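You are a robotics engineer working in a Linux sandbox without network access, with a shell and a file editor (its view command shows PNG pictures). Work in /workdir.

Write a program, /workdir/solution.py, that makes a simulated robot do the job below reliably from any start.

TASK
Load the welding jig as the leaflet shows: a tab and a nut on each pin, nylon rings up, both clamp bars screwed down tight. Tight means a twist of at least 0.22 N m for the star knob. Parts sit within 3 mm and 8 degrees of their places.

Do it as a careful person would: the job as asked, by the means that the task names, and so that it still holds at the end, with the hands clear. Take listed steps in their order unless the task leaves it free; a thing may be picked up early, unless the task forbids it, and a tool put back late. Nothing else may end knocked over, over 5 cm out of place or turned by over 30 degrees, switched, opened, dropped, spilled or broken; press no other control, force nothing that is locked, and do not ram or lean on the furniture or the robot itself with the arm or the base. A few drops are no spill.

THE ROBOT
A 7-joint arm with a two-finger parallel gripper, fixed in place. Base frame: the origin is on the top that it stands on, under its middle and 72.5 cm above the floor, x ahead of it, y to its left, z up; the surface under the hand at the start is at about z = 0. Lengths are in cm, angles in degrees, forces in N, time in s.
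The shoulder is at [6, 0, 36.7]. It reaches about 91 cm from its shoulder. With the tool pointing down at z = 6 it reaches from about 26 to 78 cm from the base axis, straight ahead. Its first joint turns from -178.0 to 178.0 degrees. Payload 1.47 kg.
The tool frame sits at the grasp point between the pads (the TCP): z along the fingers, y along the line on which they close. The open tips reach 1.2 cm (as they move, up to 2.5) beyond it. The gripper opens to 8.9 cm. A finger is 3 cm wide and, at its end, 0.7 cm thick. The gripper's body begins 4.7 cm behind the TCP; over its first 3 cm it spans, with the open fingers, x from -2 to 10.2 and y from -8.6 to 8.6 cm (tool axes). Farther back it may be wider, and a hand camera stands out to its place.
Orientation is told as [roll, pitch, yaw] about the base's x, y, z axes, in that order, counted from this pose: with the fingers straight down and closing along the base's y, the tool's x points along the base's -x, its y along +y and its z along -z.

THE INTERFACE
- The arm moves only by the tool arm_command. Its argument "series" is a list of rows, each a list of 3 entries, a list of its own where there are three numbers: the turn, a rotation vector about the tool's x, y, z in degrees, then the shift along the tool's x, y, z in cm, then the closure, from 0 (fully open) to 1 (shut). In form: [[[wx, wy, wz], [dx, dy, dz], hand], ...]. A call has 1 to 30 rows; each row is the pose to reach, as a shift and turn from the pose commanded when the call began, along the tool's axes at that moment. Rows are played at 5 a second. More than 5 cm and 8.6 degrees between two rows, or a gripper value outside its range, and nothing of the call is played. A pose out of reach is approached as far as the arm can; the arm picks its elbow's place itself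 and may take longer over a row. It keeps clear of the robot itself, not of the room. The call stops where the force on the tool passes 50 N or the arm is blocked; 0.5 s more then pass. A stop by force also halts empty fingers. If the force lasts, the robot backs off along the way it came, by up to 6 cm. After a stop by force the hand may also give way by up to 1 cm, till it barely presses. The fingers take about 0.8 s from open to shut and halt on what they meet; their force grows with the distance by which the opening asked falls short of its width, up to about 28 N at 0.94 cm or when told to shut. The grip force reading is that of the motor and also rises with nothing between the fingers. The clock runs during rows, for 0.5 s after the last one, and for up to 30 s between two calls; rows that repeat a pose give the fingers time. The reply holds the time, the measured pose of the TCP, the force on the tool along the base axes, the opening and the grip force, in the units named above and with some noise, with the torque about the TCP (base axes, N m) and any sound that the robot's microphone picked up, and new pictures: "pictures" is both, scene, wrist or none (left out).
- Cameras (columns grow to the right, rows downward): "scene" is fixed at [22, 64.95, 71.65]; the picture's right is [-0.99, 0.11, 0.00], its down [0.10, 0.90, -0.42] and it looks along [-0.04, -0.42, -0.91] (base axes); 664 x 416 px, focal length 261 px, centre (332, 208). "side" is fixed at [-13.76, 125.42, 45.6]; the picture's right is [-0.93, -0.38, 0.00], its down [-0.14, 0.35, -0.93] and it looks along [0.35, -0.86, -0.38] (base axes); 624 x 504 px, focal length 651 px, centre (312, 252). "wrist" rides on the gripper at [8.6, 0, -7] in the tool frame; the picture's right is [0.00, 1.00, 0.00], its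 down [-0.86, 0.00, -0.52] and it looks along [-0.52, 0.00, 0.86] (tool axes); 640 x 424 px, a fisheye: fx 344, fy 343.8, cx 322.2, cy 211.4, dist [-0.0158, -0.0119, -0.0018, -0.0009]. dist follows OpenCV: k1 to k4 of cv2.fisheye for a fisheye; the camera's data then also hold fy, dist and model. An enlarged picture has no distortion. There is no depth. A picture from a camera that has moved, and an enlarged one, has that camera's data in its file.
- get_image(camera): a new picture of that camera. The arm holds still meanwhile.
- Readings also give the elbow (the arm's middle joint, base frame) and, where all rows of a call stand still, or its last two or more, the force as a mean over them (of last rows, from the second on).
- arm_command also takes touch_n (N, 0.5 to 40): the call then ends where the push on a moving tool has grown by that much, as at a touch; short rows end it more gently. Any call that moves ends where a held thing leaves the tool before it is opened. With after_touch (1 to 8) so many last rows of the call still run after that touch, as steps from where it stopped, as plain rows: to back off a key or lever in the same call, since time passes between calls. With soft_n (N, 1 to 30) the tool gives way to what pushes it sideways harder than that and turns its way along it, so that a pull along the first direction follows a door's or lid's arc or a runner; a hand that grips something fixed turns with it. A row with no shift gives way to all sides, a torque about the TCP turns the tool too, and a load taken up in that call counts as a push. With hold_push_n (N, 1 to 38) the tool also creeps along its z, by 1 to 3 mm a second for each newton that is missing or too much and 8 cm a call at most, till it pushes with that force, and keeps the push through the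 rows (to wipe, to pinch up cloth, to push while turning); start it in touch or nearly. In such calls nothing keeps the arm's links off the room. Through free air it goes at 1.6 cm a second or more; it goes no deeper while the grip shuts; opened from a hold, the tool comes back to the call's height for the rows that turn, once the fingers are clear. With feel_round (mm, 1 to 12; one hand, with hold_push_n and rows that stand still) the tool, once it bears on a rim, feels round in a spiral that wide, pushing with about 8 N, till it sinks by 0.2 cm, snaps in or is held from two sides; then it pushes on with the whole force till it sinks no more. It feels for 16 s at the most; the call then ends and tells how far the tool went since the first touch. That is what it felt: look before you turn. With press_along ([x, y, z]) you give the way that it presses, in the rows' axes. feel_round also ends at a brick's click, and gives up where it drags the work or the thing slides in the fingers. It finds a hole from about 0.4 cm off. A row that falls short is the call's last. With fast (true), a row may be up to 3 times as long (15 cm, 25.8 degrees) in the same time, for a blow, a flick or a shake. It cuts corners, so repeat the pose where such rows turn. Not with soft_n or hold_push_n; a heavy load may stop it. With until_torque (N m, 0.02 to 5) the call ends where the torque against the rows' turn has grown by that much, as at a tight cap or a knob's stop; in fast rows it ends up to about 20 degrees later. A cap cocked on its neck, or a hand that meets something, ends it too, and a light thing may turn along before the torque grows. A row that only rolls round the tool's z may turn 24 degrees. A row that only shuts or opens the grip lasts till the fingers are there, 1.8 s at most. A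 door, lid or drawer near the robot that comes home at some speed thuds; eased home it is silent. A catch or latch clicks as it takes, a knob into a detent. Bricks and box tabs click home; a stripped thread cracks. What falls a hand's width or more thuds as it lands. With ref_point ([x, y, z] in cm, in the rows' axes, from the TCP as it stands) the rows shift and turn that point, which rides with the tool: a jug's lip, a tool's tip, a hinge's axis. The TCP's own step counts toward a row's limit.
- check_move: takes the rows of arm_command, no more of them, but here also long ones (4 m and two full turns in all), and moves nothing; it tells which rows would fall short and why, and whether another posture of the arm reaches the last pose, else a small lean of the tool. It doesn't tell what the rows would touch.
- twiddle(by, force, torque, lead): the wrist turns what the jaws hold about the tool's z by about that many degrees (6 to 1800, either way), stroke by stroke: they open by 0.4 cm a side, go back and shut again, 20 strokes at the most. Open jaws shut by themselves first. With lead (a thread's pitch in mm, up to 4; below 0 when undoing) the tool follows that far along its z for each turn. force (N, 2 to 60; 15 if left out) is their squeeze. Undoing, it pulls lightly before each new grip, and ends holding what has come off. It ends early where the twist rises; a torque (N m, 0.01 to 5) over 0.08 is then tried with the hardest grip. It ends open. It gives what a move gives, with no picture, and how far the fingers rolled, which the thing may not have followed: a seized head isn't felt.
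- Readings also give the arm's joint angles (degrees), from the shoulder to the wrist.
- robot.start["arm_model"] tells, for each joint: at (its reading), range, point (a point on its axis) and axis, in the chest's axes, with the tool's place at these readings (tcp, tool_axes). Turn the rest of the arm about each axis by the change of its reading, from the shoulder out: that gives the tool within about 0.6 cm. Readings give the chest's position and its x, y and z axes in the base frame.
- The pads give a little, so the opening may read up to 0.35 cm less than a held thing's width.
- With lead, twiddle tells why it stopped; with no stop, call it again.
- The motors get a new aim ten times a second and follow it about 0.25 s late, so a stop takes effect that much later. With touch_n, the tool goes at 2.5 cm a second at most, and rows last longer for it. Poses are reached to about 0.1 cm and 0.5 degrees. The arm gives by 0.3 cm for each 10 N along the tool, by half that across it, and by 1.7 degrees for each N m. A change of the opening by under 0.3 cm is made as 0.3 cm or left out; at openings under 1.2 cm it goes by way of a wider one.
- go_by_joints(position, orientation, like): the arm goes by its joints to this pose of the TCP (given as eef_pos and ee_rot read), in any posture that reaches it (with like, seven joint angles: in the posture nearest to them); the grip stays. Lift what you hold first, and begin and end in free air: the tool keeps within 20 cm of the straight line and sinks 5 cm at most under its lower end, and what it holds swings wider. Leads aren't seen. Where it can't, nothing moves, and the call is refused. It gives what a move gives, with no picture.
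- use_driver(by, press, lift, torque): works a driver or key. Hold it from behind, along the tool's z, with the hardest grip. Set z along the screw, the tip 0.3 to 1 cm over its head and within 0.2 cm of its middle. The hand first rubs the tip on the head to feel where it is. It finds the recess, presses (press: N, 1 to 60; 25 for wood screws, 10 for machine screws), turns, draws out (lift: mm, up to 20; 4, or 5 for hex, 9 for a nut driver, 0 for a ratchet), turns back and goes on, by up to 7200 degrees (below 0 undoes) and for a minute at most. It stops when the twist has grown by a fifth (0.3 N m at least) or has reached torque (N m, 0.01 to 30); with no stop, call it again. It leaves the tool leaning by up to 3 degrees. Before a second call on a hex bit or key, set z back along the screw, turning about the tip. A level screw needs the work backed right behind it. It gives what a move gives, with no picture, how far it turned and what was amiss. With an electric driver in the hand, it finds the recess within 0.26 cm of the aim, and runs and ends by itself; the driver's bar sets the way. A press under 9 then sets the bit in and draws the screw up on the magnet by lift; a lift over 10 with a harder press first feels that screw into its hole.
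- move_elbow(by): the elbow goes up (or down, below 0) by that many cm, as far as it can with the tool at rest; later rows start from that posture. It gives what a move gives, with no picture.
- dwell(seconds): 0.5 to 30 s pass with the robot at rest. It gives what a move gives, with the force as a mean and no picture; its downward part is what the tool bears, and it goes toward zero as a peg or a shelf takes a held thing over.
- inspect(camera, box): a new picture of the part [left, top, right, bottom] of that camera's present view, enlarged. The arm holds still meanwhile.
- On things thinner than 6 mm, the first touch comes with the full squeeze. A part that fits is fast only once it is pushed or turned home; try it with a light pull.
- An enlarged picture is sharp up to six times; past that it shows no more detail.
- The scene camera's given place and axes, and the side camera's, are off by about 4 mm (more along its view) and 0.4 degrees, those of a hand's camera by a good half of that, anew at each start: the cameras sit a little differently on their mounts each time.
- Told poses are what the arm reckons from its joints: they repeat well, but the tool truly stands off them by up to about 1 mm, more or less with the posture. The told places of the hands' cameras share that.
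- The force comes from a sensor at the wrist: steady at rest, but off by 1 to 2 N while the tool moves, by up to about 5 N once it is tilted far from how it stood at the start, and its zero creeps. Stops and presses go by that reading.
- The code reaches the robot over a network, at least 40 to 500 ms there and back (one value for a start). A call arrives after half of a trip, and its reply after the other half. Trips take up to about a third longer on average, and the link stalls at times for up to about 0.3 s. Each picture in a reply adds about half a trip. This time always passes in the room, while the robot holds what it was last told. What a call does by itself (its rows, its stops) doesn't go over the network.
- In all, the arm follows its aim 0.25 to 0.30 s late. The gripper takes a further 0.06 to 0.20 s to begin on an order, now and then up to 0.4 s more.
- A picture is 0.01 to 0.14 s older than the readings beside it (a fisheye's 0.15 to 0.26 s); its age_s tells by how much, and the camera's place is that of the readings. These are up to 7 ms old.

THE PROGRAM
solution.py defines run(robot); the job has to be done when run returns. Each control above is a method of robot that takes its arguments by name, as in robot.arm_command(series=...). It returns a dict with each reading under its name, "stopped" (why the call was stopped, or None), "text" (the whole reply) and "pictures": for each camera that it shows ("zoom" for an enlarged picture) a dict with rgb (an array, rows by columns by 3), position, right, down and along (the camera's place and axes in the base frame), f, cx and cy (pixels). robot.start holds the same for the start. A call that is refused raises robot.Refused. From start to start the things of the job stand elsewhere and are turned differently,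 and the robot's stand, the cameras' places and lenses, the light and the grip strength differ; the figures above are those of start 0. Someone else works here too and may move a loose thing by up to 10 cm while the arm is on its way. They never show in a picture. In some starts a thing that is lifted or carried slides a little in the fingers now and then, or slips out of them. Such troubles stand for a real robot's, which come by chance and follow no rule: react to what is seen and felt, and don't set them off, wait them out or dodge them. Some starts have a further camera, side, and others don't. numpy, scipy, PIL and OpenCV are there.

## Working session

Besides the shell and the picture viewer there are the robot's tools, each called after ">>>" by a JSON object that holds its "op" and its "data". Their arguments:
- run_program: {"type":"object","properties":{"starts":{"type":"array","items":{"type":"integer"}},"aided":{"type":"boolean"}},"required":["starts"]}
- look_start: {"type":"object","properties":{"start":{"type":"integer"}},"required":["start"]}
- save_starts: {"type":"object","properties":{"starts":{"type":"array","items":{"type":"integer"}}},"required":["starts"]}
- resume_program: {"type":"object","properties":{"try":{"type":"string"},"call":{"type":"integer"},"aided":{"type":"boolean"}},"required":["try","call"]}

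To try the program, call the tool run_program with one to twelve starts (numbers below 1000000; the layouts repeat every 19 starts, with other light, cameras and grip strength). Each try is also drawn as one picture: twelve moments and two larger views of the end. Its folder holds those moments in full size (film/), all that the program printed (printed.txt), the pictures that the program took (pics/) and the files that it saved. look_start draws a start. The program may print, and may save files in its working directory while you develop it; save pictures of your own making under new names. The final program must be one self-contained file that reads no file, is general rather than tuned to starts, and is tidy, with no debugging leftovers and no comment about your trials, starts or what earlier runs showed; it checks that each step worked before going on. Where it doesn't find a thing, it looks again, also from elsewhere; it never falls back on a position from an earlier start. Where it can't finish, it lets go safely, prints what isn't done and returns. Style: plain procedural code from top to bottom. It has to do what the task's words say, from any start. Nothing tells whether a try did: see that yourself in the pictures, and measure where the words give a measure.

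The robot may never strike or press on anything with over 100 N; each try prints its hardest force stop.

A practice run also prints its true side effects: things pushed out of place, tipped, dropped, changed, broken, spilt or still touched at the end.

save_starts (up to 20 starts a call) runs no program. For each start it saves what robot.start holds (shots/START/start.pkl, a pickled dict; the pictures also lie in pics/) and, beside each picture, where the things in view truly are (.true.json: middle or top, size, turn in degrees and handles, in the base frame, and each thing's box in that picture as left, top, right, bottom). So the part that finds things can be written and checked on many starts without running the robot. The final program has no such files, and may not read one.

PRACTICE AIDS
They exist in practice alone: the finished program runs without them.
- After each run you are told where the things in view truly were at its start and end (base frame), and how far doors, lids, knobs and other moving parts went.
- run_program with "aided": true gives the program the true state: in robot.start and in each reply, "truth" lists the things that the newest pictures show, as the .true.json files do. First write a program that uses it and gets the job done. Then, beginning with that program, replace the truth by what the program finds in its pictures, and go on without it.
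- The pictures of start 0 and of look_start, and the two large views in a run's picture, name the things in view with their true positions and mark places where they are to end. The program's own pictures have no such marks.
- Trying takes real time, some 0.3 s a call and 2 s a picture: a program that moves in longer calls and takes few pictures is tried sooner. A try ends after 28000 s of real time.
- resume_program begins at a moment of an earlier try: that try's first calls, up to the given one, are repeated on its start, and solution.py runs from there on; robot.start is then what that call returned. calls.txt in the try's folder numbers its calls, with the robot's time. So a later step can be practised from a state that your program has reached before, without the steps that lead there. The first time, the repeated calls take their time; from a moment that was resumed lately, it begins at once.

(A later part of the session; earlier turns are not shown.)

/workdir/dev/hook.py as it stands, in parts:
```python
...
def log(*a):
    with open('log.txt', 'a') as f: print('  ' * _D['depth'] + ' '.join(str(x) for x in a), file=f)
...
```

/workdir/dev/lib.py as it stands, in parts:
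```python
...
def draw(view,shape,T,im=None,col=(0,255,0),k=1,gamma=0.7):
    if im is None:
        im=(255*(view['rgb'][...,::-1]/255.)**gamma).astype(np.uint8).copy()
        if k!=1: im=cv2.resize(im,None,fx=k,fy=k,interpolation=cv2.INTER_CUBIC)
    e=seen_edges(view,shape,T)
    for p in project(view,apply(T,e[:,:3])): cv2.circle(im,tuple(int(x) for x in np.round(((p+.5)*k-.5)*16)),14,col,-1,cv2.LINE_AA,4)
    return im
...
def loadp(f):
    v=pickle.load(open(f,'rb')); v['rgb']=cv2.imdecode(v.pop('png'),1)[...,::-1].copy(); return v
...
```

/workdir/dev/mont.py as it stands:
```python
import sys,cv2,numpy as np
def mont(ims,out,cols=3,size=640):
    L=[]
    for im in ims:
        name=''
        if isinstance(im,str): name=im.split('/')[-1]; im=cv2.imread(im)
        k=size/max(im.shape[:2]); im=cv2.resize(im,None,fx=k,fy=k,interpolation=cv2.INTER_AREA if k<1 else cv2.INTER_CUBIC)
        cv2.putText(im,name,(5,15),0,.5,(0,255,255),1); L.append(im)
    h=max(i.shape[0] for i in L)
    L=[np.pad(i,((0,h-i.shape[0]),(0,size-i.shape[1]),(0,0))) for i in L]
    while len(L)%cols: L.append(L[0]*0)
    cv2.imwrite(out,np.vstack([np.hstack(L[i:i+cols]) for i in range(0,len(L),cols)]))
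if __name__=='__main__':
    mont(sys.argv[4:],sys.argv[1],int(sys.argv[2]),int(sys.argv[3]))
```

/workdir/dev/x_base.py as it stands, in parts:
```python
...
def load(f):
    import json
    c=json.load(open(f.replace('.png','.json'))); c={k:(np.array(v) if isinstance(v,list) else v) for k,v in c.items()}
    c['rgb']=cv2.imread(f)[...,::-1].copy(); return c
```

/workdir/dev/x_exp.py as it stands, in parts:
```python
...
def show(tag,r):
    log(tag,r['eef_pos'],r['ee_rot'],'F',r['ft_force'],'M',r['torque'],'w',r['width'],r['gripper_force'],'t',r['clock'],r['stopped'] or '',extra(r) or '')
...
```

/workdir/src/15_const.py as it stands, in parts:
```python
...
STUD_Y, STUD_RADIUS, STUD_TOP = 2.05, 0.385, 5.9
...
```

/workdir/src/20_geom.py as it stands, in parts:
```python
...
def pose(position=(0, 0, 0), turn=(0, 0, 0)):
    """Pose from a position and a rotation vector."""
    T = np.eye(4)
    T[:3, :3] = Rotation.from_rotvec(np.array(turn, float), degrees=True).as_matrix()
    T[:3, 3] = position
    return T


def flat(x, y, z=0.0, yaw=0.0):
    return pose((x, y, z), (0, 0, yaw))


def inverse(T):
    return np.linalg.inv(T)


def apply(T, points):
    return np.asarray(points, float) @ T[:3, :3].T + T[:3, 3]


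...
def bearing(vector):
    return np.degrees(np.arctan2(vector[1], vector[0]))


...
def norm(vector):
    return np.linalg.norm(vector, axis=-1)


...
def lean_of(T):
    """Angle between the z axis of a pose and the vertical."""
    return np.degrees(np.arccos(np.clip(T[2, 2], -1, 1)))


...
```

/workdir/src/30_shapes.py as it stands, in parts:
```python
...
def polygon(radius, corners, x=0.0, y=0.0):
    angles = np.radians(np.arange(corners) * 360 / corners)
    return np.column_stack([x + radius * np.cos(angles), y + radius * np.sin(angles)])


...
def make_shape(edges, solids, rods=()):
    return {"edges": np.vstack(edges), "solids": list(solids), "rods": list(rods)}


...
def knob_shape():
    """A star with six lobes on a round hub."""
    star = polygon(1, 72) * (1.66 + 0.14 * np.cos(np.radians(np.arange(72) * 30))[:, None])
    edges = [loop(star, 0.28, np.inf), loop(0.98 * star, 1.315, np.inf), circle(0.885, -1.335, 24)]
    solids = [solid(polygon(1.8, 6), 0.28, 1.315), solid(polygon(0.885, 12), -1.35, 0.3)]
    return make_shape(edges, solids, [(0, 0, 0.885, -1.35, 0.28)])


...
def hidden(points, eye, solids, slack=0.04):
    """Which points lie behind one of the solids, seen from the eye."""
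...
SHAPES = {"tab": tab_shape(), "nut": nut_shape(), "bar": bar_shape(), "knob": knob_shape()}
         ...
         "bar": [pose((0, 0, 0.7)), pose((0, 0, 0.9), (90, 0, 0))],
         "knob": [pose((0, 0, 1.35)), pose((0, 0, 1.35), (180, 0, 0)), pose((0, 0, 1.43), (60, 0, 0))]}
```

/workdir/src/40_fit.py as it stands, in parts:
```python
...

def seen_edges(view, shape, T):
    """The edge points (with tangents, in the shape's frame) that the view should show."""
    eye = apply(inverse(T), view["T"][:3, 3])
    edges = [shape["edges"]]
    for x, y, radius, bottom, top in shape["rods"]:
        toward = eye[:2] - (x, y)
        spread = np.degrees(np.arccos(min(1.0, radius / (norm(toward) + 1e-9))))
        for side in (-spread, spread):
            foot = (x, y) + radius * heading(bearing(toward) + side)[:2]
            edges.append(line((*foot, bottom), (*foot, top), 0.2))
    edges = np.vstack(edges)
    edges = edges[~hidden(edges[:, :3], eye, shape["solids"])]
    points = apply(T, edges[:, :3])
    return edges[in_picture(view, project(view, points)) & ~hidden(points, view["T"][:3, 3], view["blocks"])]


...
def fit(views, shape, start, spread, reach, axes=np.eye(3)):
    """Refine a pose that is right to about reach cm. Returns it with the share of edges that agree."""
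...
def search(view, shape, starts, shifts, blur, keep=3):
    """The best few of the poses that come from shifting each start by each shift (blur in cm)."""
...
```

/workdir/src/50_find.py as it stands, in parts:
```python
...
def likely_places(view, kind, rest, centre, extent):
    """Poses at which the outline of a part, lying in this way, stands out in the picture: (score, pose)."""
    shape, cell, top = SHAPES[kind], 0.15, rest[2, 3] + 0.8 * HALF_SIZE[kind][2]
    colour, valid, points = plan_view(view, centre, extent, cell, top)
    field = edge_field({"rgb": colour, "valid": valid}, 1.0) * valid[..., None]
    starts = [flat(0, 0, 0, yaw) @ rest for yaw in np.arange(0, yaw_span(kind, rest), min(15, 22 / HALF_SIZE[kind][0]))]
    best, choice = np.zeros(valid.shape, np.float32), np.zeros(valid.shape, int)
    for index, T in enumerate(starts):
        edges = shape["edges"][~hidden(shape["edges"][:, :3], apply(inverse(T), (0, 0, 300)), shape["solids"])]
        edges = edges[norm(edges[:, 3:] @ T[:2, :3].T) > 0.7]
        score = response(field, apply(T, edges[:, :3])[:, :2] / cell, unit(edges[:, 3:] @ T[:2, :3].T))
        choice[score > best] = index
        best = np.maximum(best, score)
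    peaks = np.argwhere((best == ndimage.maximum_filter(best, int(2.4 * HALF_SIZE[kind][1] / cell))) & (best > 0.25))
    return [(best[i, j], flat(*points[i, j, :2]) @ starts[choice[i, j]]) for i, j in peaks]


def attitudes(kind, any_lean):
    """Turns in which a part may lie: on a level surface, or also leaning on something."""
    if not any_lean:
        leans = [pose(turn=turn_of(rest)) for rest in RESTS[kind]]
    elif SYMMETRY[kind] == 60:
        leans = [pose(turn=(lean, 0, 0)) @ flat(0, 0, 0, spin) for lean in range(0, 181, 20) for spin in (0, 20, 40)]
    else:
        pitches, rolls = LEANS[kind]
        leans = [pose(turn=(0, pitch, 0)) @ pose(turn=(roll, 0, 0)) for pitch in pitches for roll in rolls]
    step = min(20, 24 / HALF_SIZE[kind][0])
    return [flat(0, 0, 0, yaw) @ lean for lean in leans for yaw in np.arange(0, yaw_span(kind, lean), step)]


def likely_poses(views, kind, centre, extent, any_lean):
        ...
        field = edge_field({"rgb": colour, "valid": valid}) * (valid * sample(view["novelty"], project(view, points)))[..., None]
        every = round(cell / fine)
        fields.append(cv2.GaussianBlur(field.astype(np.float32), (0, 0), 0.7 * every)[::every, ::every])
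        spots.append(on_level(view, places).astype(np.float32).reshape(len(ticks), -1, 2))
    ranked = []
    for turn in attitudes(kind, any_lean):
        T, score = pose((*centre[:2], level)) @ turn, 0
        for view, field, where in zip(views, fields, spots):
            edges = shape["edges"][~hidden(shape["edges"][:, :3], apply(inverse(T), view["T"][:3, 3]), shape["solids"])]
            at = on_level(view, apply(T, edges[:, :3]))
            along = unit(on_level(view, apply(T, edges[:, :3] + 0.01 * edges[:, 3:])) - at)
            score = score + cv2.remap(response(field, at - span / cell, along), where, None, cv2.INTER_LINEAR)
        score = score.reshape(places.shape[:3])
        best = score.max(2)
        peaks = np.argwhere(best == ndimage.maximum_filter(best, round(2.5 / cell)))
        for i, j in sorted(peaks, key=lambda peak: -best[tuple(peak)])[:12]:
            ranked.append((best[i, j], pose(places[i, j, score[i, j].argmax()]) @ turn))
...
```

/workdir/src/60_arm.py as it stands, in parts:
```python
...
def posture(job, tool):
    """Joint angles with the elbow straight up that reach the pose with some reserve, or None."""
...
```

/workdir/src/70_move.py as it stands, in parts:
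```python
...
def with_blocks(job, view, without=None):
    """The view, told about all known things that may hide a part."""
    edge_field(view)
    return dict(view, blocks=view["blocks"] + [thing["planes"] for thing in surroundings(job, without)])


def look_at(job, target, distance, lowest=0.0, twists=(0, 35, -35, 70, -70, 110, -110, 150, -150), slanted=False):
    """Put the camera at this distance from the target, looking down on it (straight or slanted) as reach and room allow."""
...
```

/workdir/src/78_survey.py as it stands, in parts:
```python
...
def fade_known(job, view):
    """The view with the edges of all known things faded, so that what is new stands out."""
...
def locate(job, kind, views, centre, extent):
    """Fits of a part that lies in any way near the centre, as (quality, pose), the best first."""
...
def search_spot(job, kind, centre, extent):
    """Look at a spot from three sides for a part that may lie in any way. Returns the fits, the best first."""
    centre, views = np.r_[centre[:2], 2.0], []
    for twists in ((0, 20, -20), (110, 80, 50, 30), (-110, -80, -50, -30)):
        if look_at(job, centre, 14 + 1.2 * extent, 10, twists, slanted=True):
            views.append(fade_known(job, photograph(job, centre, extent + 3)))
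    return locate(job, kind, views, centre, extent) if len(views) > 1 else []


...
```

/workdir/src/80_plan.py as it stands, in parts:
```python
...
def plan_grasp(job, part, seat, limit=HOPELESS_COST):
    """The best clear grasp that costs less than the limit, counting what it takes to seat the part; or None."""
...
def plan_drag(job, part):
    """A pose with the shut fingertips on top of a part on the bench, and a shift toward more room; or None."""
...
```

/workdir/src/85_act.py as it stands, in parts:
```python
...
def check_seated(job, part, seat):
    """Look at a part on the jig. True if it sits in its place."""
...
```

View /workdir/tmp/a.png

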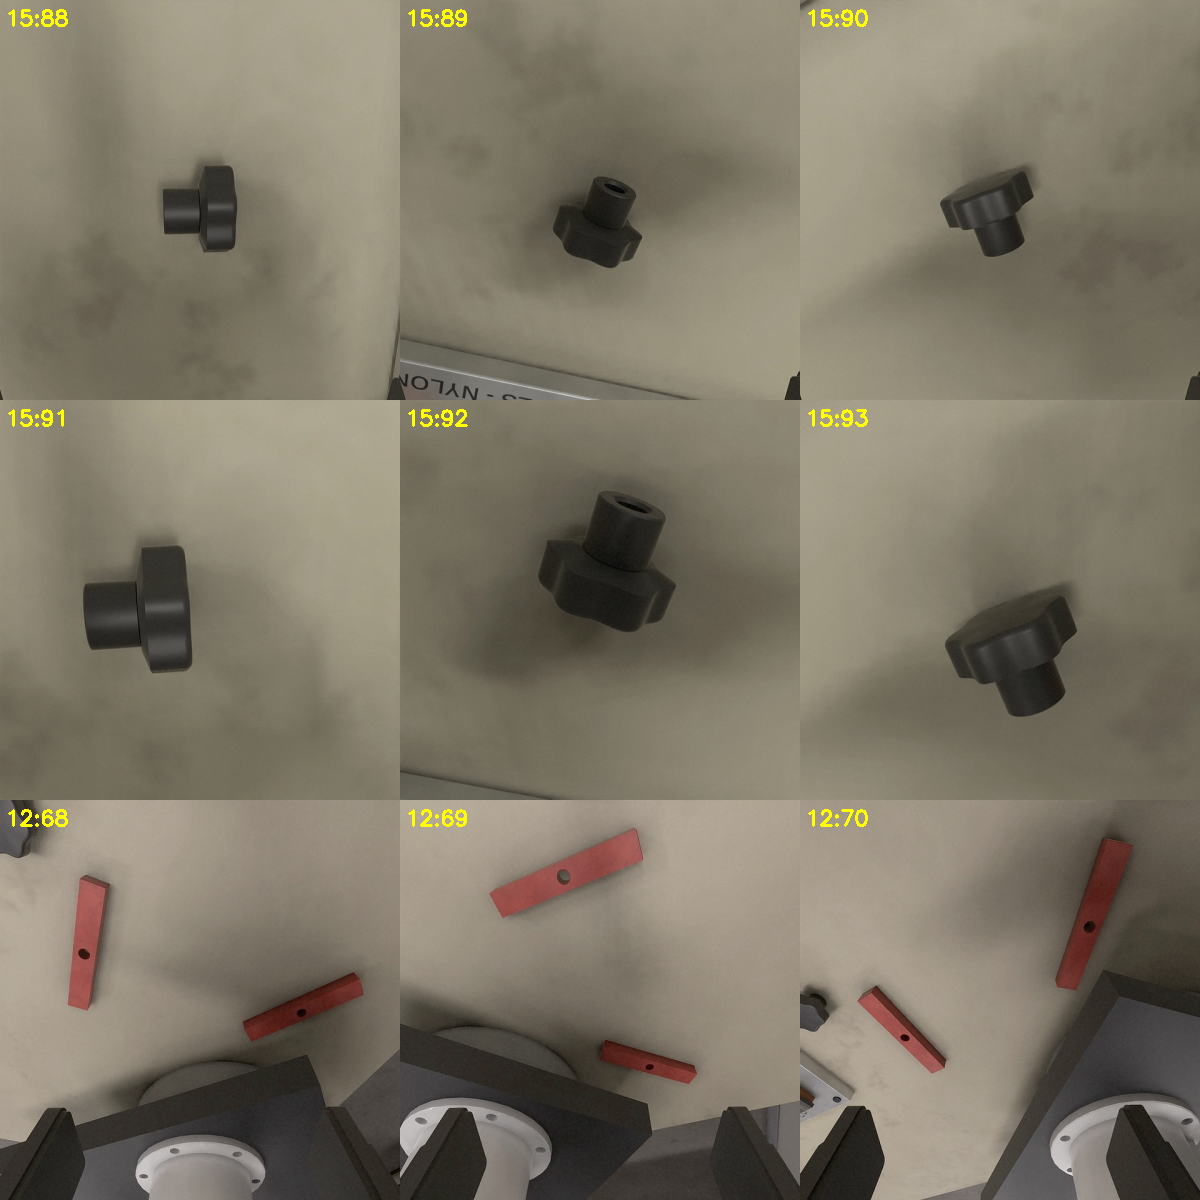

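```bash
cd /workdir && python3 - <<'E'
def sub(p,*pairs):
    s=open(p).read()
    for a,b in zip(pairs[::2],pairs[1::2]):
        assert a in s,(p,a)
        s=s.replace(a,b)
    open(p,'w').write(s)
open('dev/sub.py','w').write('''def sub(p,*pairs):
    s=open(p).read()
    for a,b in zip(pairs[::2],pairs[1::2]):
        assert a in s,(p,a)
        s=s.replace(a,b)
    open(p,'w').write(s)
''')
sub('src/40_fit.py','''def seen_edges(view, shape, T):
    """The edge points (with tangents, in the shape's frame) that the view should show."""
    eye = apply(inverse(T), view["T"][:3, 3])
''','''def facing_edges(shape, T, eye):
    """The edge points (with tangents, in the shape's frame) that a shape at this pose turns to the eye."""
    eye = apply(inverse(T), eye)
''','''    edges = edges[~hidden(edges[:, :3], eye, shape["solids"])]
''','''    return edges[~hidden(edges[:, :3], eye, shape["solids"])]


def seen_edges(view, shape, T):
    """The edge points that the view should show."""
    edges = facing_edges(shape, T, view["T"][:3, 3])
''')
sub('src/50_find.py','''shape["edges"][~hidden(shape["edges"][:, :3], apply(inverse(T), (0, 0, 300)), shape["solids"])]''','facing_edges(shape, T, (0, 0, 300))',
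'''shape["edges"][~hidden(shape["edges"][:, :3], apply(inverse(T), view["T"][:3, 3]), shape["solids"])]''','''facing_edges(shape, T, view["T"][:3, 3])''')
sub('src/30_shapes.py','''    return make_shape(edges, solids, [(0, 0, 0.885, -1.35, 0.28)])''','''    lobes = [(x, y, 0.47, 0.3, 1.25) for x, y in polygon(1.33, 6)]
    return make_shape(edges, solids, lobes + [(0, 0, 0.885, -1.35, 0.05)])''',
'pose((0, 0, 1.43), (60, 0, 0))]','pose((0, 0, 1.8), (90, 0, 0))]')
E
cat > tmp/t16.py <<'E'
exec(open('dev/lib.py').read())
job=pickle.load(open('runs/016_start15/job.pkl','rb')); ims=[]
for ns,cen,ext in (((88,89,90),(9.43,41.5,2),4),((91,92,93),(11.02,41.61,2),2),((97,98,99),(9.43,41.5,2),11)):
    V=[fade_known(job,loadp('runs/016_start15/v%03d.pkl'%n)) for n in ns]
    t=time.time(); F=locate(job,'knob',V,np.array(cen),ext); print([(round(q,2),T[:3,3],round(lean_of(T))) for q,T in F[:3]],time.time()-t)
    if ext==2: ims=[cv2.resize(draw(v,SHAPES['knob'],F[0][1],gamma=0.5)[60:-60,60:-60],(520,520)) for v in V]
cv2.imwrite('tmp/a.png',np.hstack(ims))
E
timeout 300 python3 tmp/t16.py
```

```text
[(0.65, array([ 9.47, 41.74,  1.76]), 94), (0.65, array([ 9.47, 41.74,  1.76]), 94), (0.65, array([ 9.47, 41.74,  1.76]), 94)] 10.873238563537598
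[(0.6, array([ 9.46, 41.75,  1.81]), 94), (0.6, array([ 9.46, 41.75,  1.81]), 94), (0.44, array([11.  , 41.61,  1.72]), 85)] 10.532928466796875
[(0.48, array([11.03, 41.6 ,  1.53]), 85), (0.48, array([11.03, 41.6 ,  1.53]), 85), (0.3, array([ 9.71, 41.8 ,  2.28]), 134)] 11.754781723022461
```

View /workdir/tmp/a.png

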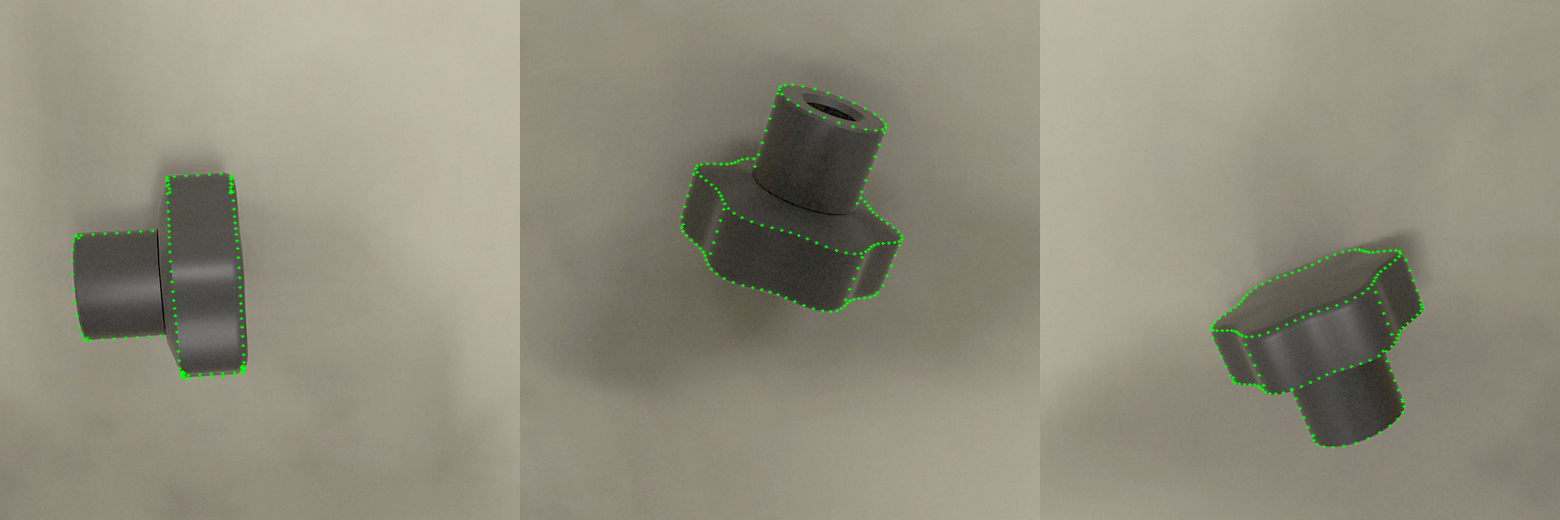

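```bash
cd /workdir && python3 - <<'E'
exec(open('dev/sub.py').read())
sub('src/50_find.py','for lean in range(0, 181, 20)','for lean in range(0, 181, 18)')
sub('src/78_survey.py','''        if look_at(job, centre, 14 + 1.2 * extent, 10, twists, slanted=True):
''','''        if any(look_at(job, centre, distance + 1.2 * extent, 10, twists, slanted=True) for distance in (14, 20, 27)):
''')
E
cat > tmp/t17.py <<'E'
exec(open('dev/lib.py').read())
import collections
class R:
    Refused=Exception
    def check_move(self,**k): return {'text':'ok'}
job=pickle.load(open('runs/016_start12/job.pkl','rb')); job['robot']=R()
seat=job['jig']@flat(8.5,STUD_Y,4.1)
part={'kind':'bar','T':flat(13.88,-13.96,0.7,95.4),'seated':False}; job['parts'].append(part)
t=time.time(); P=plan_grasp(job,part,seat); print(P and (P['cost'],P['direct'],P['tool'][:3,3],180-lean_of(P['tool']),bearing(P['tool'][:3,0]),posture(job,P['tool'])),time.time()-t)
D=plan_drag(job,part); print(D and (D[0][:3,3],180-lean_of(D[0]),D[1]))
E
timeout 300 python3 tmp/t17.py; sed -n 583,600p runs/016_start12/log.txt | cut -c1-420; grep -n "pick <bar\|pick  =>" runs/016_start12/log.txt | tail -12 | cut -c1-120
```

```text
(np.float64(39.08987579500533), True, array([ 13.91, -14.31,   3.36]), np.float64(35.0), np.float64(-84.60000000000001), array([-68.84,  21.4 ,   0.  , 157.8 ,  15.45,  35.77,   0.38])) 0.09495353698730469
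None
  > pick <bar [26.95 1.16 0.70 | az 135.8 lean 0.0]> [55.93 25.53 4.10 | az -135.0 lean 0.0]
    ! check 1 would fall short: row 1 (row 1: the arm would meet the robot's body; short by 1.5 cm and 8.0 degrees; another posture of the arm reaches the last pose)
    - plan_grasp <bar [26.95 1.16 0.70 | az 135.8 lean 0.0]> [55.93 25.53 4.10 | az -135.0 lean 0.0] => {tool: [26.80 1.31 3.17 | az -44.2 lean 10.0], cost: 17.63, width: 1.80, grip: [0.64 0.00 2.40 | az 180.0 lean 10.0], square: True, spread: 1.80, opening: 3.40, hover: [26.80 1.31 7.17 | az -44.2 lean 10.0], exit: ([26.80 1.31 3.17 | az -44.2 lean 10.0], [26.80 1.31 7.17 | az -44.2 lean 10.0]), direct: True} 
    > travel [26.80 1.31 7.17 | az -44.2 lean 10.0] ([26.80 1.31 3.17 | az -44.2 lean 10.0], [26.80 1.31 3.17 | az -44.2 lean 10.0], [26.80 1.31 7.17 | az -44.2 lean 10.0])
      ! check 19 would fall short: row 7 (row 7: the arm would meet the robot's body; short by 1.2 cm and 7.0 degrees; another posture of the arm reaches the last pose)
      ! check 19 would fall short: row 8 (row 8: the arm would meet the robot's body; short by 1.4 cm and 8.0 degrees; another posture of the arm reaches the last pose)
      ! check 19 would fall short: row 7 (row 7: the arm would meet the robot's body; short by 1.3 cm and 7.0 degrees; another posture of the arm reaches the last pose)
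      ! check 19 would fall short: row 6 (row 6: the arm would meet the robot's body; short by 1.1 cm and 6.0 degrees; another posture of the arm reaches the last pose)
      ! check 19 would fall short: row 6 (row 6: the arm would meet the robot's body; short by 1.1 cm and 6.0 degrees; another posture of the arm reaches the last pose)
      ! check 19 would fall short: row 6 (row 6: the arm would meet the robot's body; short by 1.2 cm and 7.0 degrees; another posture of the arm reaches the last pose)
      ! check 20 would fall short: row 5 (row 5: the arm would meet the robot's body; short by 1.1 cm and 6.0 degrees; another posture of the arm reaches the last pose)
      ! check 20 would fall short: row 15 (row 15: the arm would meet the robot's body; short by 1.7 cm and 0.0 degrees; another posture of the arm reaches the last pose)
      ! check 20 would fall short: row 5 (row 5: the arm would meet the robot's body; short by 1.2 cm and 7.0 degrees; another posture of the arm reaches the last pose)
      . t539 [26.66 1.50 9.85 | az -44.3 lean 10.5] w3.36 F [0.9, 0.0, 0.3] M [-0.02, 0.12, 0.02] J [-149, 11, 144, 175, 0, 22, 39] stopped in row 18: the arm was blocked (arm near the robot's body); the commanded pose is now the measured one g0 KEY stopped in row 18: the arm was blocked (arm near the robot's body); the commanded pose is now the measured one
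    < travel  => False 
  < pick  => False 
  > pick <bar [18.83 -5.68 0.70 | az 97.7 lean 0.0]> [55.93 25.53 4.10 | az -135.0 lean 0.0]
    - plan_grasp <bar [18.83 -5.68 0.70 | az 97.7 lean 0.0]> [55.93 25.53 4.10 | az -135.0 lean 0.0] => {tool: [19.03 -5.96 3.36 | az -54.3 lean 35.0], cost: 123.59, width: 1.80, grip: [1.24 0.00 2.38 | az -180.0 lean 35.0], square: True, spread: 3.50, opening: 4.30, hover: [20.67 -8.24 7.36 | az -54.3 lean 35.0], exit: ([19.03 -5.96 3.36 | az -54.3 lean 35.0], [20.67 -8.24 7.36 | az -54.3 lean 35.0]), direct: True} 
376:  < pick  => False 
392:  < pick  => True 
433:  < pick  => True 
475:  < pick  => True 
516:  < pick  => True 
557:  < pick  => True 
583:  > pick <bar [26.95 1.16 0.70 | az 135.8 lean 0.0]> [55.93 25.53 4.10 | az -135.0 lean 0.0]
598:  < pick  => False 
599:  > pick <bar [18.83 -5.68 0.70 | az 97.7 lean 0.0]> [55.93 25.53 4.10 | az -135.0 lean 0.0]
1052:  < pick  => False (380.5s)
1053:  > pick <bar [26.95 1.16 0.70 | az 135.8 lean 0.0]> [55.93 25.53 4.10 | az -135.0 lean 0.0]
1069:  < pick  => True 
```

```bash
cd /workdir && cat > dev/odd.sh <<'E'
#!/bin/sh
# unusual events in the logs of a batch
for d in runs/$1_*; do echo "== $d"; grep -n "> lose\|> set_down\|> dislodge\|pick  => False\|put_on_seat  => False\|check_grip  => False\|check_seated.*=> False\|screw_down  => False\|straighten_arm  => False\|seek_part  =>\|blocked\|passed 50\|over 50\|INJECTED" $d/log.txt | sed -E 's/^([0-9]+): */\1 /; s/\| az [-0-9.]+ //g; s/ F \[.*J \[[^]]*\]//' | cut -c1-${W:-70} | head -${N:-14} | tr '\n' ';'; echo; done
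E
chmod +x dev/odd.sh; dev/odd.sh 016; grep -h "stopped" runs/016_*/log.txt | sed -E 's/.*J \[[^]]*\] //; s/row [0-9]+//g; s/ g[0-9]+.*//' | cut -c1-130 | sort | uniq -c
```

```text
== runs/016_start10
169 > lose <tab [18.11 47.13 2.30 lean 0.0]> [21.05 33.56  9.18];215 < seek_part  => True (5.7s);218 < put_on_seat  => False (5.9s);453 < put_on_seat  => False ;454 > set_down [24.53 9.44 4.00 lean 0.0];
== runs/016_start12
182 < pick  => False ;240 > set_down [45.29 17.79 3.10 lean 0.0];309 > lose <tab [69.15 34.85 2.28 lean 0.3]> [69.08 34.87  4.64];354 < seek_part  => True (14.8s);357 < pick  => False (15.3s);376 < pick  => False ;596 . t539 [26.66 1.50 9.85 lean 10.5] w3.36 stopped in row 18: the ar;598 < pick  => False ;607 > lose <bar [18.83 -5.68 0.70 lean 0.0]> [18.83 -5.68  0.7 ];1050 < seek_part  => False (378.5s);1052 < pick  => False (380.5s);1525 < seek_part  => False (447.3s);
== runs/016_start13

== runs/016_start14
582 < screw_down  => False ;627 < screw_down  => False ;
== runs/016_start15
267 > set_down [24.55 26.55 3.10 lean 0.0];419 > lose <nut [29.04 13.97 0.60 lean 0.0]> [29.   13.95  4.53];466 < seek_part  => True (10.9s);469 < pick  => False (11.5s);720 > lose <knob [19.65 4.64 1.35 lean 0.0]> [24.22 18.51  7.04];789 < seek_part  => True (12.6s);792 < put_on_seat  => False (12.6s);809 > set_down [26.60 30.55 6.85 lean 0.0];821 > lose <knob [9.43 41.50 1.35 lean 0.0]> [ 9.43 41.5   1.35];1393 < seek_part  => False (198.1s);2010 < seek_part  => False (243.4s);
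== runs/016_start16
205 - check_seated <tab [55.18 20.68 3.19 lean 0.2]> [55.21 20.56 3.10;206 > lose <tab [55.18 20.68 3.19 lean 0.2]> [55.21 20.56  3.1 ];252 < seek_part  => True (24.7s);279 > set_down [48.83 14.21 3.10 lean 0.0];349 > set_down [43.16 8.57 3.10 lean 0.0];577 > lose <bar [36.64 29.42 0.70 lean 0.0]> [36.64 29.42  0.7 ];624 < seek_part  => True (29.8s);626 < pick  => False (30.2s);
== runs/016_start17

== runs/016_start6

== runs/016_start9
423 < put_on_seat  => False ;424 > set_down [24.52 21.41 4.00 lean 0.0];
     11 stopped in : it sank and bears again, or is held from two sides; the commanded pose is now the measured one
      1 stopped in : the arm was blocked (arm near the robot's body); the commanded pose is now the measured one
    111 stopped in : the force on the tool changed by as much as was asked; the commanded pose now lies on the row's line, as far along as
      4 stopped in : the held thing left the tool; the commanded pose is now the measured one
```

```bash
cd /workdir && sed -n 570,600p runs/016_start14/log.txt | cut -c1-260; echo; sed -n 186,207p runs/016_start16/log.txt | cut -c1-200; echo;  sed -n 408,424p runs/016_start9/log.txt | cut -c1-200
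```

```text
  * view66 f1191
  - check_seated <knob [27.65 26.51 6.88 | az 60.8 lean 0.8]> [27.60 26.60 6.85 | az -0.0 lean 0.0] => True 
< fill  => <knob [27.59 26.57 6.83 | az 1.1 lean 1.1]> (1.1s)
> tighten <knob [27.59 26.57 6.83 | az 1.1 lean 1.1]> [27.60 26.60 6.85 | az -0.0 lean 0.0]
  > screw_down <knob [27.59 26.57 6.83 | az 1.1 lean 1.1]>
    > travel [27.58 26.58 13.06 | az 30.5 lean 0.0] ([27.58 26.58 9.06 | az 30.5 lean 0.0])
      . t408 [27.57 26.57 13.06 | az 30.5 lean 0.2] w5.02 F [-0.2, -0.1, -0.6] M [0.01, -0.03, -0.01] J [-38, 18, 82, 153, -38, 30, 48]  g0
    < travel  => True 
    . t411 [27.55 26.53 9.07 | az 30.5 lean 0.2] w5.02 F [-0.3, -0.1, -0.6] M [0.01, -0.04, -0.01] J [-16, 22, 58, 151, -51, 24, 57]  g0
    . t462 [27.61 26.57 8.84 | az 29.8 lean 1.0] w5.21 F [-0.1, -0.1, -0.6] M [0.02, -0.01, -0.02] J [13, 12, 32, 153, -20, 17, 35]  g0 KEY fingers rolled: 720.0 KEY strokes: 6
    . t518 [27.59 26.58 8.62 | az -169.5 lean 0.7] w3.57 F [-0.3, 0.0, 0.2] M [0.0, -0.01, -0.01] J [126, 32, -65, 148, 63, 33, 175] the arm has no room for the strokes g28 KEY fingers rolled: 532.0 KEY strokes: 11
    . t520 [27.63 26.57 8.75 | az -169.5 lean 0.7] w3.61 F [0.0, -0.2, -0.6] M [0.04, 0.02, -0.02] J [126, 32, -65, 149, 62, 33, 175]  g0 KEY out of reach, approached as far as the arm can: row 1 (row 1: the arm would meet the robot's body; short by 1.2 cm and
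  < screw_down  => False 
  > screw_down <knob [27.59 26.57 6.39 | az 1.1 lean 1.1]>
    > travel [27.58 26.58 12.62 | az -169.5 lean 0.0] ([27.58 26.58 8.62 | az -169.5 lean 0.0])
      ! check 6 would fall short: row 2, 3, 4, 5 (row 2: the arm would meet the robot's body; short by 3.9 cm and 1.0 degrees; another posture of the arm reaches the last pose)
      ! check 6 would fall short: row 2, 3, 4, 5 (row 2: the arm would meet the robot's body; short by 3.9 cm and 1.0 degrees; another posture of the arm reaches the last pose)
      ! check 6 would fall short: row 2, 3, 4, 5 (row 2: the arm would meet the robot's body; short by 3.9 cm and 1.0 degrees; another posture of the arm reaches the last pose)
      ! check 6 would fall short: row 2, 3, 4, 5 (row 2: the arm would meet the robot's body; short by 3.8 cm and 1.0 degrees; another posture of the arm reaches the last pose)
      ! check 6 would fall short: row 2, 3, 4, 5 (row 2: the arm would meet the robot's body; short by 3.8 cm and 1.0 degrees; another posture of the arm reaches the last pose)
      ! check 6 would fall short: row 2, 3, 4, 5 (row 2: the arm would meet the robot's body; short by 3.8 cm and 1.0 degrees; another posture of the arm reaches the last pose)
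      ! check 6 would fall short: row 1, 2, 3, 4, 5 (row 1: the arm would meet the robot's body; short by 2.3 cm and 0.0 degrees; another posture of the arm reaches the last pose)
      ! check 6 would fall short: row 1, 2, 3, 4, 5 (row 1: the arm would meet the robot's body; short by 2.3 cm and 0.0 degrees; another posture of the arm reaches the last pose)
      ! check 6 would fall short: row 1, 2, 3, 4, 5 (row 1: the arm would meet the robot's body; short by 2.3 cm and 0.0 degrees; another posture of the arm reaches the last pose)
      ! check 7 would fall short: row 1, 2, 3, 4, 5, 6 (row 1: the arm would meet the robot's body; short by 2.1 cm and 0.0 degrees; another posture of the arm reaches the last pose)
      ! check 7 would fall short: row 1, 2, 3, 4, 5, 6 (row 1: the arm would meet the robot's body; short by 2.1 cm and 0.0 degrees; another posture of the arm reaches the last pose)
      ! check 7 would fall short: row 1, 2, 3, 4, 5, 6 (row 1: the arm would meet the robot's body; short by 2.1 cm and 0.0 degrees; another posture of the arm reaches the last pose)
      ! check 9 would fall short: row 1, 2, 3, 4, 5, 6, 7, 8 (row 1: the arm would meet the robot's body; short by 2.4 cm and 0.0 degrees; another posture of the arm reaches the last pose)
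      ! check 9 would fall short: row 1, 2, 3, 4, 5, 6, 7, 8 (row 1: the arm would meet the robot's body; short by 2.4 cm and 0.0 degrees; another posture of the arm reaches the last pose)
      ! check 9 would fall short: row 1, 2, 3, 4, 5, 6, 7, 8 (row 1: the arm would meet the robot's body; short by 2.4 cm and 0.0 degrees; another posture of the arm reaches the last pose)
      ! check 11 would fall short: row 1, 2, 3, 4, 5, 6, 7, 8, 9, 10 (row 1: the arm would meet the robot's body; short by 2.8 cm and 0.0 degrees; another posture of the arm reaches the last pose)

    < travel  => True 
    - still_held  => True 
    * view31 f877
    - check_grip  => True 
      grip change [-0.09  0.1   0.05] [0.06 2.16 0.41]
    * view32 f424
    - jig_correction [55.21 20.56 3.10 | az -45.1 lean 0.0] => [-0.03 0.07 -0.05 | az 0.0 lean 0.0] 
    > lower_on_seat [55.14 20.68 3.05 | az 134.9 lean 0.0]
      > home_in [55.11 20.59 5.27 | az 135.2 lean 18.0] (3.10, 2.80, 2.55)
        . t130 [55.11 20.61 8.38 | az 135.3 lean 18.1] w4.01 F [0.1, 0.0, -1.1] M [0.02, 0.03, 0.01] J [-34, 66, 62, 101, -48, 58, -90]  g28
        . t131 [55.11 20.62 8.09 | az 135.1 lean 18.2] w4.01 F [0.1, 0.2, -0.8] M [-0.03, 0.02, 0.02] J [-33, 66, 62, 100, -47, 59, -90]  g28
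        . t132 [55.12 20.51 7.78 | az 135.3 lean 17.6] w4.01 F [0.0, 0.1, -0.9] M [-0.02, 0.0, 0.01] J [-33, 66, 61, 101, -48, 58, -90]  g28
      < home_in  => 0.08 
      . t137 [55.15 20.59 5.41 | az 135.3 lean 18.2] w4.01 F [0.5, -0.7, 0.1] M [-0.01, 0.06, 0.0] J [-33, 69, 60, 100, -50, 57, -90] stopped in row 23: the force on the tool changed by as much as was
    < lower_on_seat  => 0.14 
    . t138 [55.11 20.66 5.41 | az 135.3 lean 18.2] w4.69 F [0.2, 0.0, 0.0] M [0.0, 0.04, 0.02] J [-33, 69, 60, 100, -50, 57, -90]  g0
    . t140 [55.07 20.59 10.11 | az 135.3 lean 18.2] w4.69 F [0.3, 0.2, -0.1] M [-0.01, 0.05, 0.02] J [-35, 64, 64, 101, -47, 60, -90]  g0
  < put_on_seat  => True 
  * view33 f1202
  - check_seated <tab [55.18 20.68 3.19 | az 134.9 lean 0.2]> [55.21 20.56 3.10 | az -45.1 lean 0.0] => False 
  > lose <tab [55.18 20.68 3.19 | az 134.9 lean 0.2]> [55.21 20.56  3.1 ]
    > seek_part tab [55.21 20.56  0.  ]

    > travel [32.23 14.43 6.65 | az 57.1 lean 0.0] ([32.23 14.43 2.65 | az 57.1 lean 0.0], [32.23 14.43 2.65 | az 57.1 lean 0.0], [32.23 14.43 6.65 | az 57.1 lean 0.0])
      . t278 [32.32 14.41 6.62 | az 57.3 lean 0.1] w2.36 F [0.1, -0.4, -0.3] M [0.06, 0.02, 0.0] J [9, 11, 14, 161, -21, 7, -13]  g0
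    < travel  => True 
    * view50 f1697
    - fit_part view50 nut ([32.23 14.43 0.60 | az -32.9 lean 0.0], [32.23 14.43 0.60 | az -27.9 lean 0.0], [32.23 14.43 0.60 | az -22.9 lean 0.0], [32.23 14.43 0.60 | az -17.9 lean 0.0], [32.23 14.43 
    - look_again <nut [32.23 14.43 0.60 | az -2.9 lean 0.0]> => True 
    - plan_grasp <nut [32.20 14.42 0.60 | az -2.1 lean 0.0]> [24.52 21.41 4.00 | az -90.0 lean 0.0] => {tool: [32.20 14.42 2.65 | az 57.9 lean 0.0], cost: 1.80, width: 1.64, grip: [0.00 0.00 2.05 | az
    . t280 [32.22 14.47 6.65 | az 58.0 lean 0.1] w2.36 F [0.4, -0.4, -0.5] M [0.06, 0.05, -0.01] J [9, 11, 14, 161, -21, 7, -13]  g0
    . t281 [32.25 14.40 4.68 | az 58.0 lean 0.1] w2.36 F [0.5, -0.7, -0.1] M [0.11, 0.08, -0.01] J [16, 17, 5, 160, -27, 3, -8]  g0
    . t283 [32.20 14.42 2.57 | az 58.1 lean 0.1] w2.36 F [0.1, -0.3, -0.2] M [0.05, 0.02, 0.0] J [23, 22, -1, 158, -30, -1, -6]  g0
    . t285 [32.21 14.42 2.58 | az 58.0 lean 0.0] w1.64 F [0.2, -0.3, -0.2] M [0.05, 0.03, 0.0] J [23, 22, -1, 158, -30, -1, -6]  g28
    . t288 [32.20 14.48 6.67 | az 58.0 lean 0.1] w1.64 F [0.4, -0.2, -1.0] M [0.04, 0.06, -0.01] J [9, 11, 13, 161, -22, 7, -12]  g27
    - still_held  => True 
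  < pick  => True 
  > put_on_seat [24.52 21.41 4.00 | az -90.0 lean 0.0]
  < put_on_seat  => False 
  > set_down [24.52 21.41 4.00 | az -90.0 lean 0.0]
```

```bash
cd /workdir && sed -n 600,665p runs/016_start14/log.txt | grep -v "! check" | cut -c1-230; cat > tmp/t18.py <<'E'
exec(open('dev/lib.py').read())
job=pickle.load(open('runs/016_start16/job.pkl','rb')); v=loadp('runs/016_start16/v033.pkl')
seat=job['jig']@flat(-4.5,0,3.1,90)
job['parts']=[p for p in job['parts'] if p['kind']=='tab' and norm(p['T'][:2,3]-(60.9,26.2))<1]
V=with_blocks(job,v); shape=SHAPES['tab']
heights = np.arange(-1, 2.4, 0.06)[:, None] * (0, 0, 1)
likely = search(V, shape, [seat @ flat(0, 0, 0, turn) for turn in range(-8,9,2)], heights, 0.06)
F=[fit([V], shape, T, [0.08, 0.08, 0.3, 2, 2, 4], 0.15) for T in likely]
for T,q in F: print(q,(T-seat)[:3,3],lean_of(T))
cv2.imwrite('tmp/a.png',draw(V,shape,F[0][0],k=1.5))
E
timeout 100 python3 tmp/t18.py
```

```text
      > straighten_arm 
        . t523 [27.63 26.57 8.74 | az -169.5 lean 0.7] w5.02 F [0.0, -0.2, -0.5] M [0.04, 0.01, -0.02] J [126, 32, -65, 149, 62, 33, 175]  g0 KEY out of reach, approached as far as the arm can: row 1 (row 1: the arm would meet the
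        . t525 [34.07 36.08 21.32 | az 178.8 lean 30.8] w5.02 F [-0.5, 0.3, -0.9] M [0.05, -0.1, -0.04] J [147, 21, -89, 145, 86, 19, 161]  g0
        . t527 [39.98 46.87 36.63 | az 172.3 lean 50.0] w5.02 F [-0.5, 0.7, -1.0] M [0.05, -0.11, -0.08] J [132, 0, -71, 130, 62, 0, 175]  g0
        . t528 [41.25 46.95 37.77 | az -137.3 lean 49.9] w5.02 F [-1.3, 1.0, -1.1] M [0.06, -0.18, -0.13] J [129, 0, -70, 130, 47, 0, 142]  g0
        . t530 [42.29 46.95 38.61 | az -73.8 lean 49.8] w5.02 F [-0.6, 0.6, -1.2] M [0.09, -0.14, -0.09] J [124, 0, -67, 130, 33, 0, 108]  g0
        . t532 [43.15 46.96 39.36 | az -38.6 lean 49.7] w5.02 F [-0.7, 0.7, -1.3] M [0.08, -0.17, -0.11] J [122, 0, -68, 129, 24, 0, 71]  g0
        . t534 [43.65 46.90 39.69 | az -6.8 lean 49.7] w5.02 F [-0.7, 0.5, -1.2] M [0.07, -0.16, -0.1] J [120, 0, -67, 130, 8, 0, 38]  g0
        . t537 [44.02 46.71 39.86 | az 51.0 lean 49.7] w5.02 F [-0.7, 0.8, -1.3] M [0.04, -0.17, -0.12] J [118, 0, -67, 129, 0, 0, 0]  g0
        . t539 [39.54 41.21 36.14 | az 50.8 lean 25.3] w5.02 F [-0.5, 0.5, -0.8] M [-0.01, -0.09, -0.05] J [50, -5, 0, 126, 0, 33, 0]  g0
        . t540 [32.51 32.58 35.93 | az 50.7 lean 0.3] w5.02 F [-0.3, 0.0, -0.5] M [0.01, -0.02, -0.02] J [50, -10, 0, 123, 0, 67, 0]  g0
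      < straighten_arm  => True 
      . t546 [27.46 26.51 12.68 | az -169.2 lean 0.3] w5.02 F [-0.1, 0.0, -0.3] M [-0.01, 0.0, -0.01] J [57, 1, -6, 155, 0, 23, -140]  g0
    < travel  => True 
    . t549 [27.47 26.61 8.61 | az -169.2 lean 0.4] w5.02 F [-0.2, 0.0, -0.4] M [0.01, -0.01, -0.02] J [56, 10, -4, 154, 3, 15, -142]  g0
    . t591 [27.54 26.55 8.38 | az 10.3 lean 0.8] w5.21 F [-0.3, 0.0, -0.3] M [0.0, -0.04, -0.02] J [59, 11, -7, 155, 8, 13, 33]  g0 KEY fingers rolled: 720.0 KEY strokes: 5
    . t621 [27.59 26.58 8.40 | az -170.8 lean 0.2] w3.57 F [-0.5, 0.1, 0.3] M [0.0, -0.04, -0.01] J [125, 32, -64, 149, 64, 32, 176] the arm has no room for the strokes g28 KEY fingers rolled: 160.0 KEY strokes: 8
    . t622 [27.59 26.57 8.38 | az -170.8 lean 0.2] w3.61 F [-0.4, 0.1, -0.4] M [0.0, -0.05, -0.02] J [125, 32, -64, 149, 64, 32, 176]  g0 KEY out of reach, approached as far as the arm can: row 1 (row 1: the arm would meet the rob
  < screw_down  => False 
  > screw_down <knob [27.59 26.57 6.17 | az 1.1 lean 1.1]>
    > travel [27.58 26.58 12.40 | az -170.8 lean 0.0] ([27.58 26.58 8.40 | az -170.8 lean 0.0])
      > straighten_arm 
        . t626 [27.59 26.57 8.38 | az -170.8 lean 0.2] w5.02 F [-0.3, 0.0, -0.4] M [0.0, -0.05, -0.03] J [125, 32, -64, 149, 64, 32, 176]  g0 KEY out of reach, approached as far as the arm can: row 1 (row 1: the arm would meet the
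        . t627 [33.56 36.11 21.00 | az 177.7 lean 30.7] w5.02 F [-0.6, 0.5, -0.6] M [0.0, -0.12, -0.07] J [129, 0, -68, 149, 65, 0, 174]  g0
        . t629 [39.63 47.10 36.58 | az 171.8 lean 50.2] w5.02 F [-0.7, 0.5, -0.9] M [0.05, -0.13, -0.11] J [125, 0, -63, 129, 67, 0, 173]  g0
        . t631 [40.87 47.05 37.62 | az -139.4 lean 49.9] w5.02 F [-0.7, 0.6, -1.1] M [0.06, -0.14, -0.1] J [121, 0, -62, 130, 47, -1, 143]  g0
        . t632 [42.02 47.11 38.53 | az -74.7 lean 49.9] w5.02 F [-0.8, 0.7, -1.2] M [0.06, -0.14, -0.11] J [119, 0, -62, 130, 37, 0, 107]  g0
        . t634 [42.90 47.06 39.30 | az -38.6 lean 49.9] w5.02 F [-0.7, 0.7, -0.9] M [0.03, -0.14, -0.12] J [117, 0, -62, 130, 22, 0, 72]  g0
        . t636 [43.47 46.98 39.70 | az -6.9 lean 49.8] w5.02 F [-0.9, 0.8, -1.2] M [0.06, -0.19, -0.14] J [115, 0, -62, 130, 10, 0, 37]  g0
        . t638 [43.94 46.71 39.86 | az 50.5 lean 49.8] w5.02 F [-0.6, 0.7, -1.0] M [0.04, -0.14, -0.1] J [113, 0, -62, 130, 0, 0, 0]  g0
        . t641 [39.58 41.26 36.18 | az 50.9 lean 25.3] w5.02 F [-0.7, 0.5, -0.6] M [-0.01, -0.12, -0.06] J [49, -5, 1, 126, 0, 33, 0]  g0
        . t642 [32.49 32.63 35.92 | az 50.8 lean 0.2] w5.02 F [-0.3, 0.2, -0.3] M [-0.02, -0.04, -0.02] J [48, -10, 2, 123, 0, 67, 0]  g0
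      < straighten_arm  => True 
0.8211279917030313 [ 0.02  0.06 -0.07] 0.8407536407244373
0.8219531167014139 [ 0.02  0.06 -0.07] 0.8445738817796067
0.8339740918633176 [-0.02  0.1   0.04] 6.207647411701082
```

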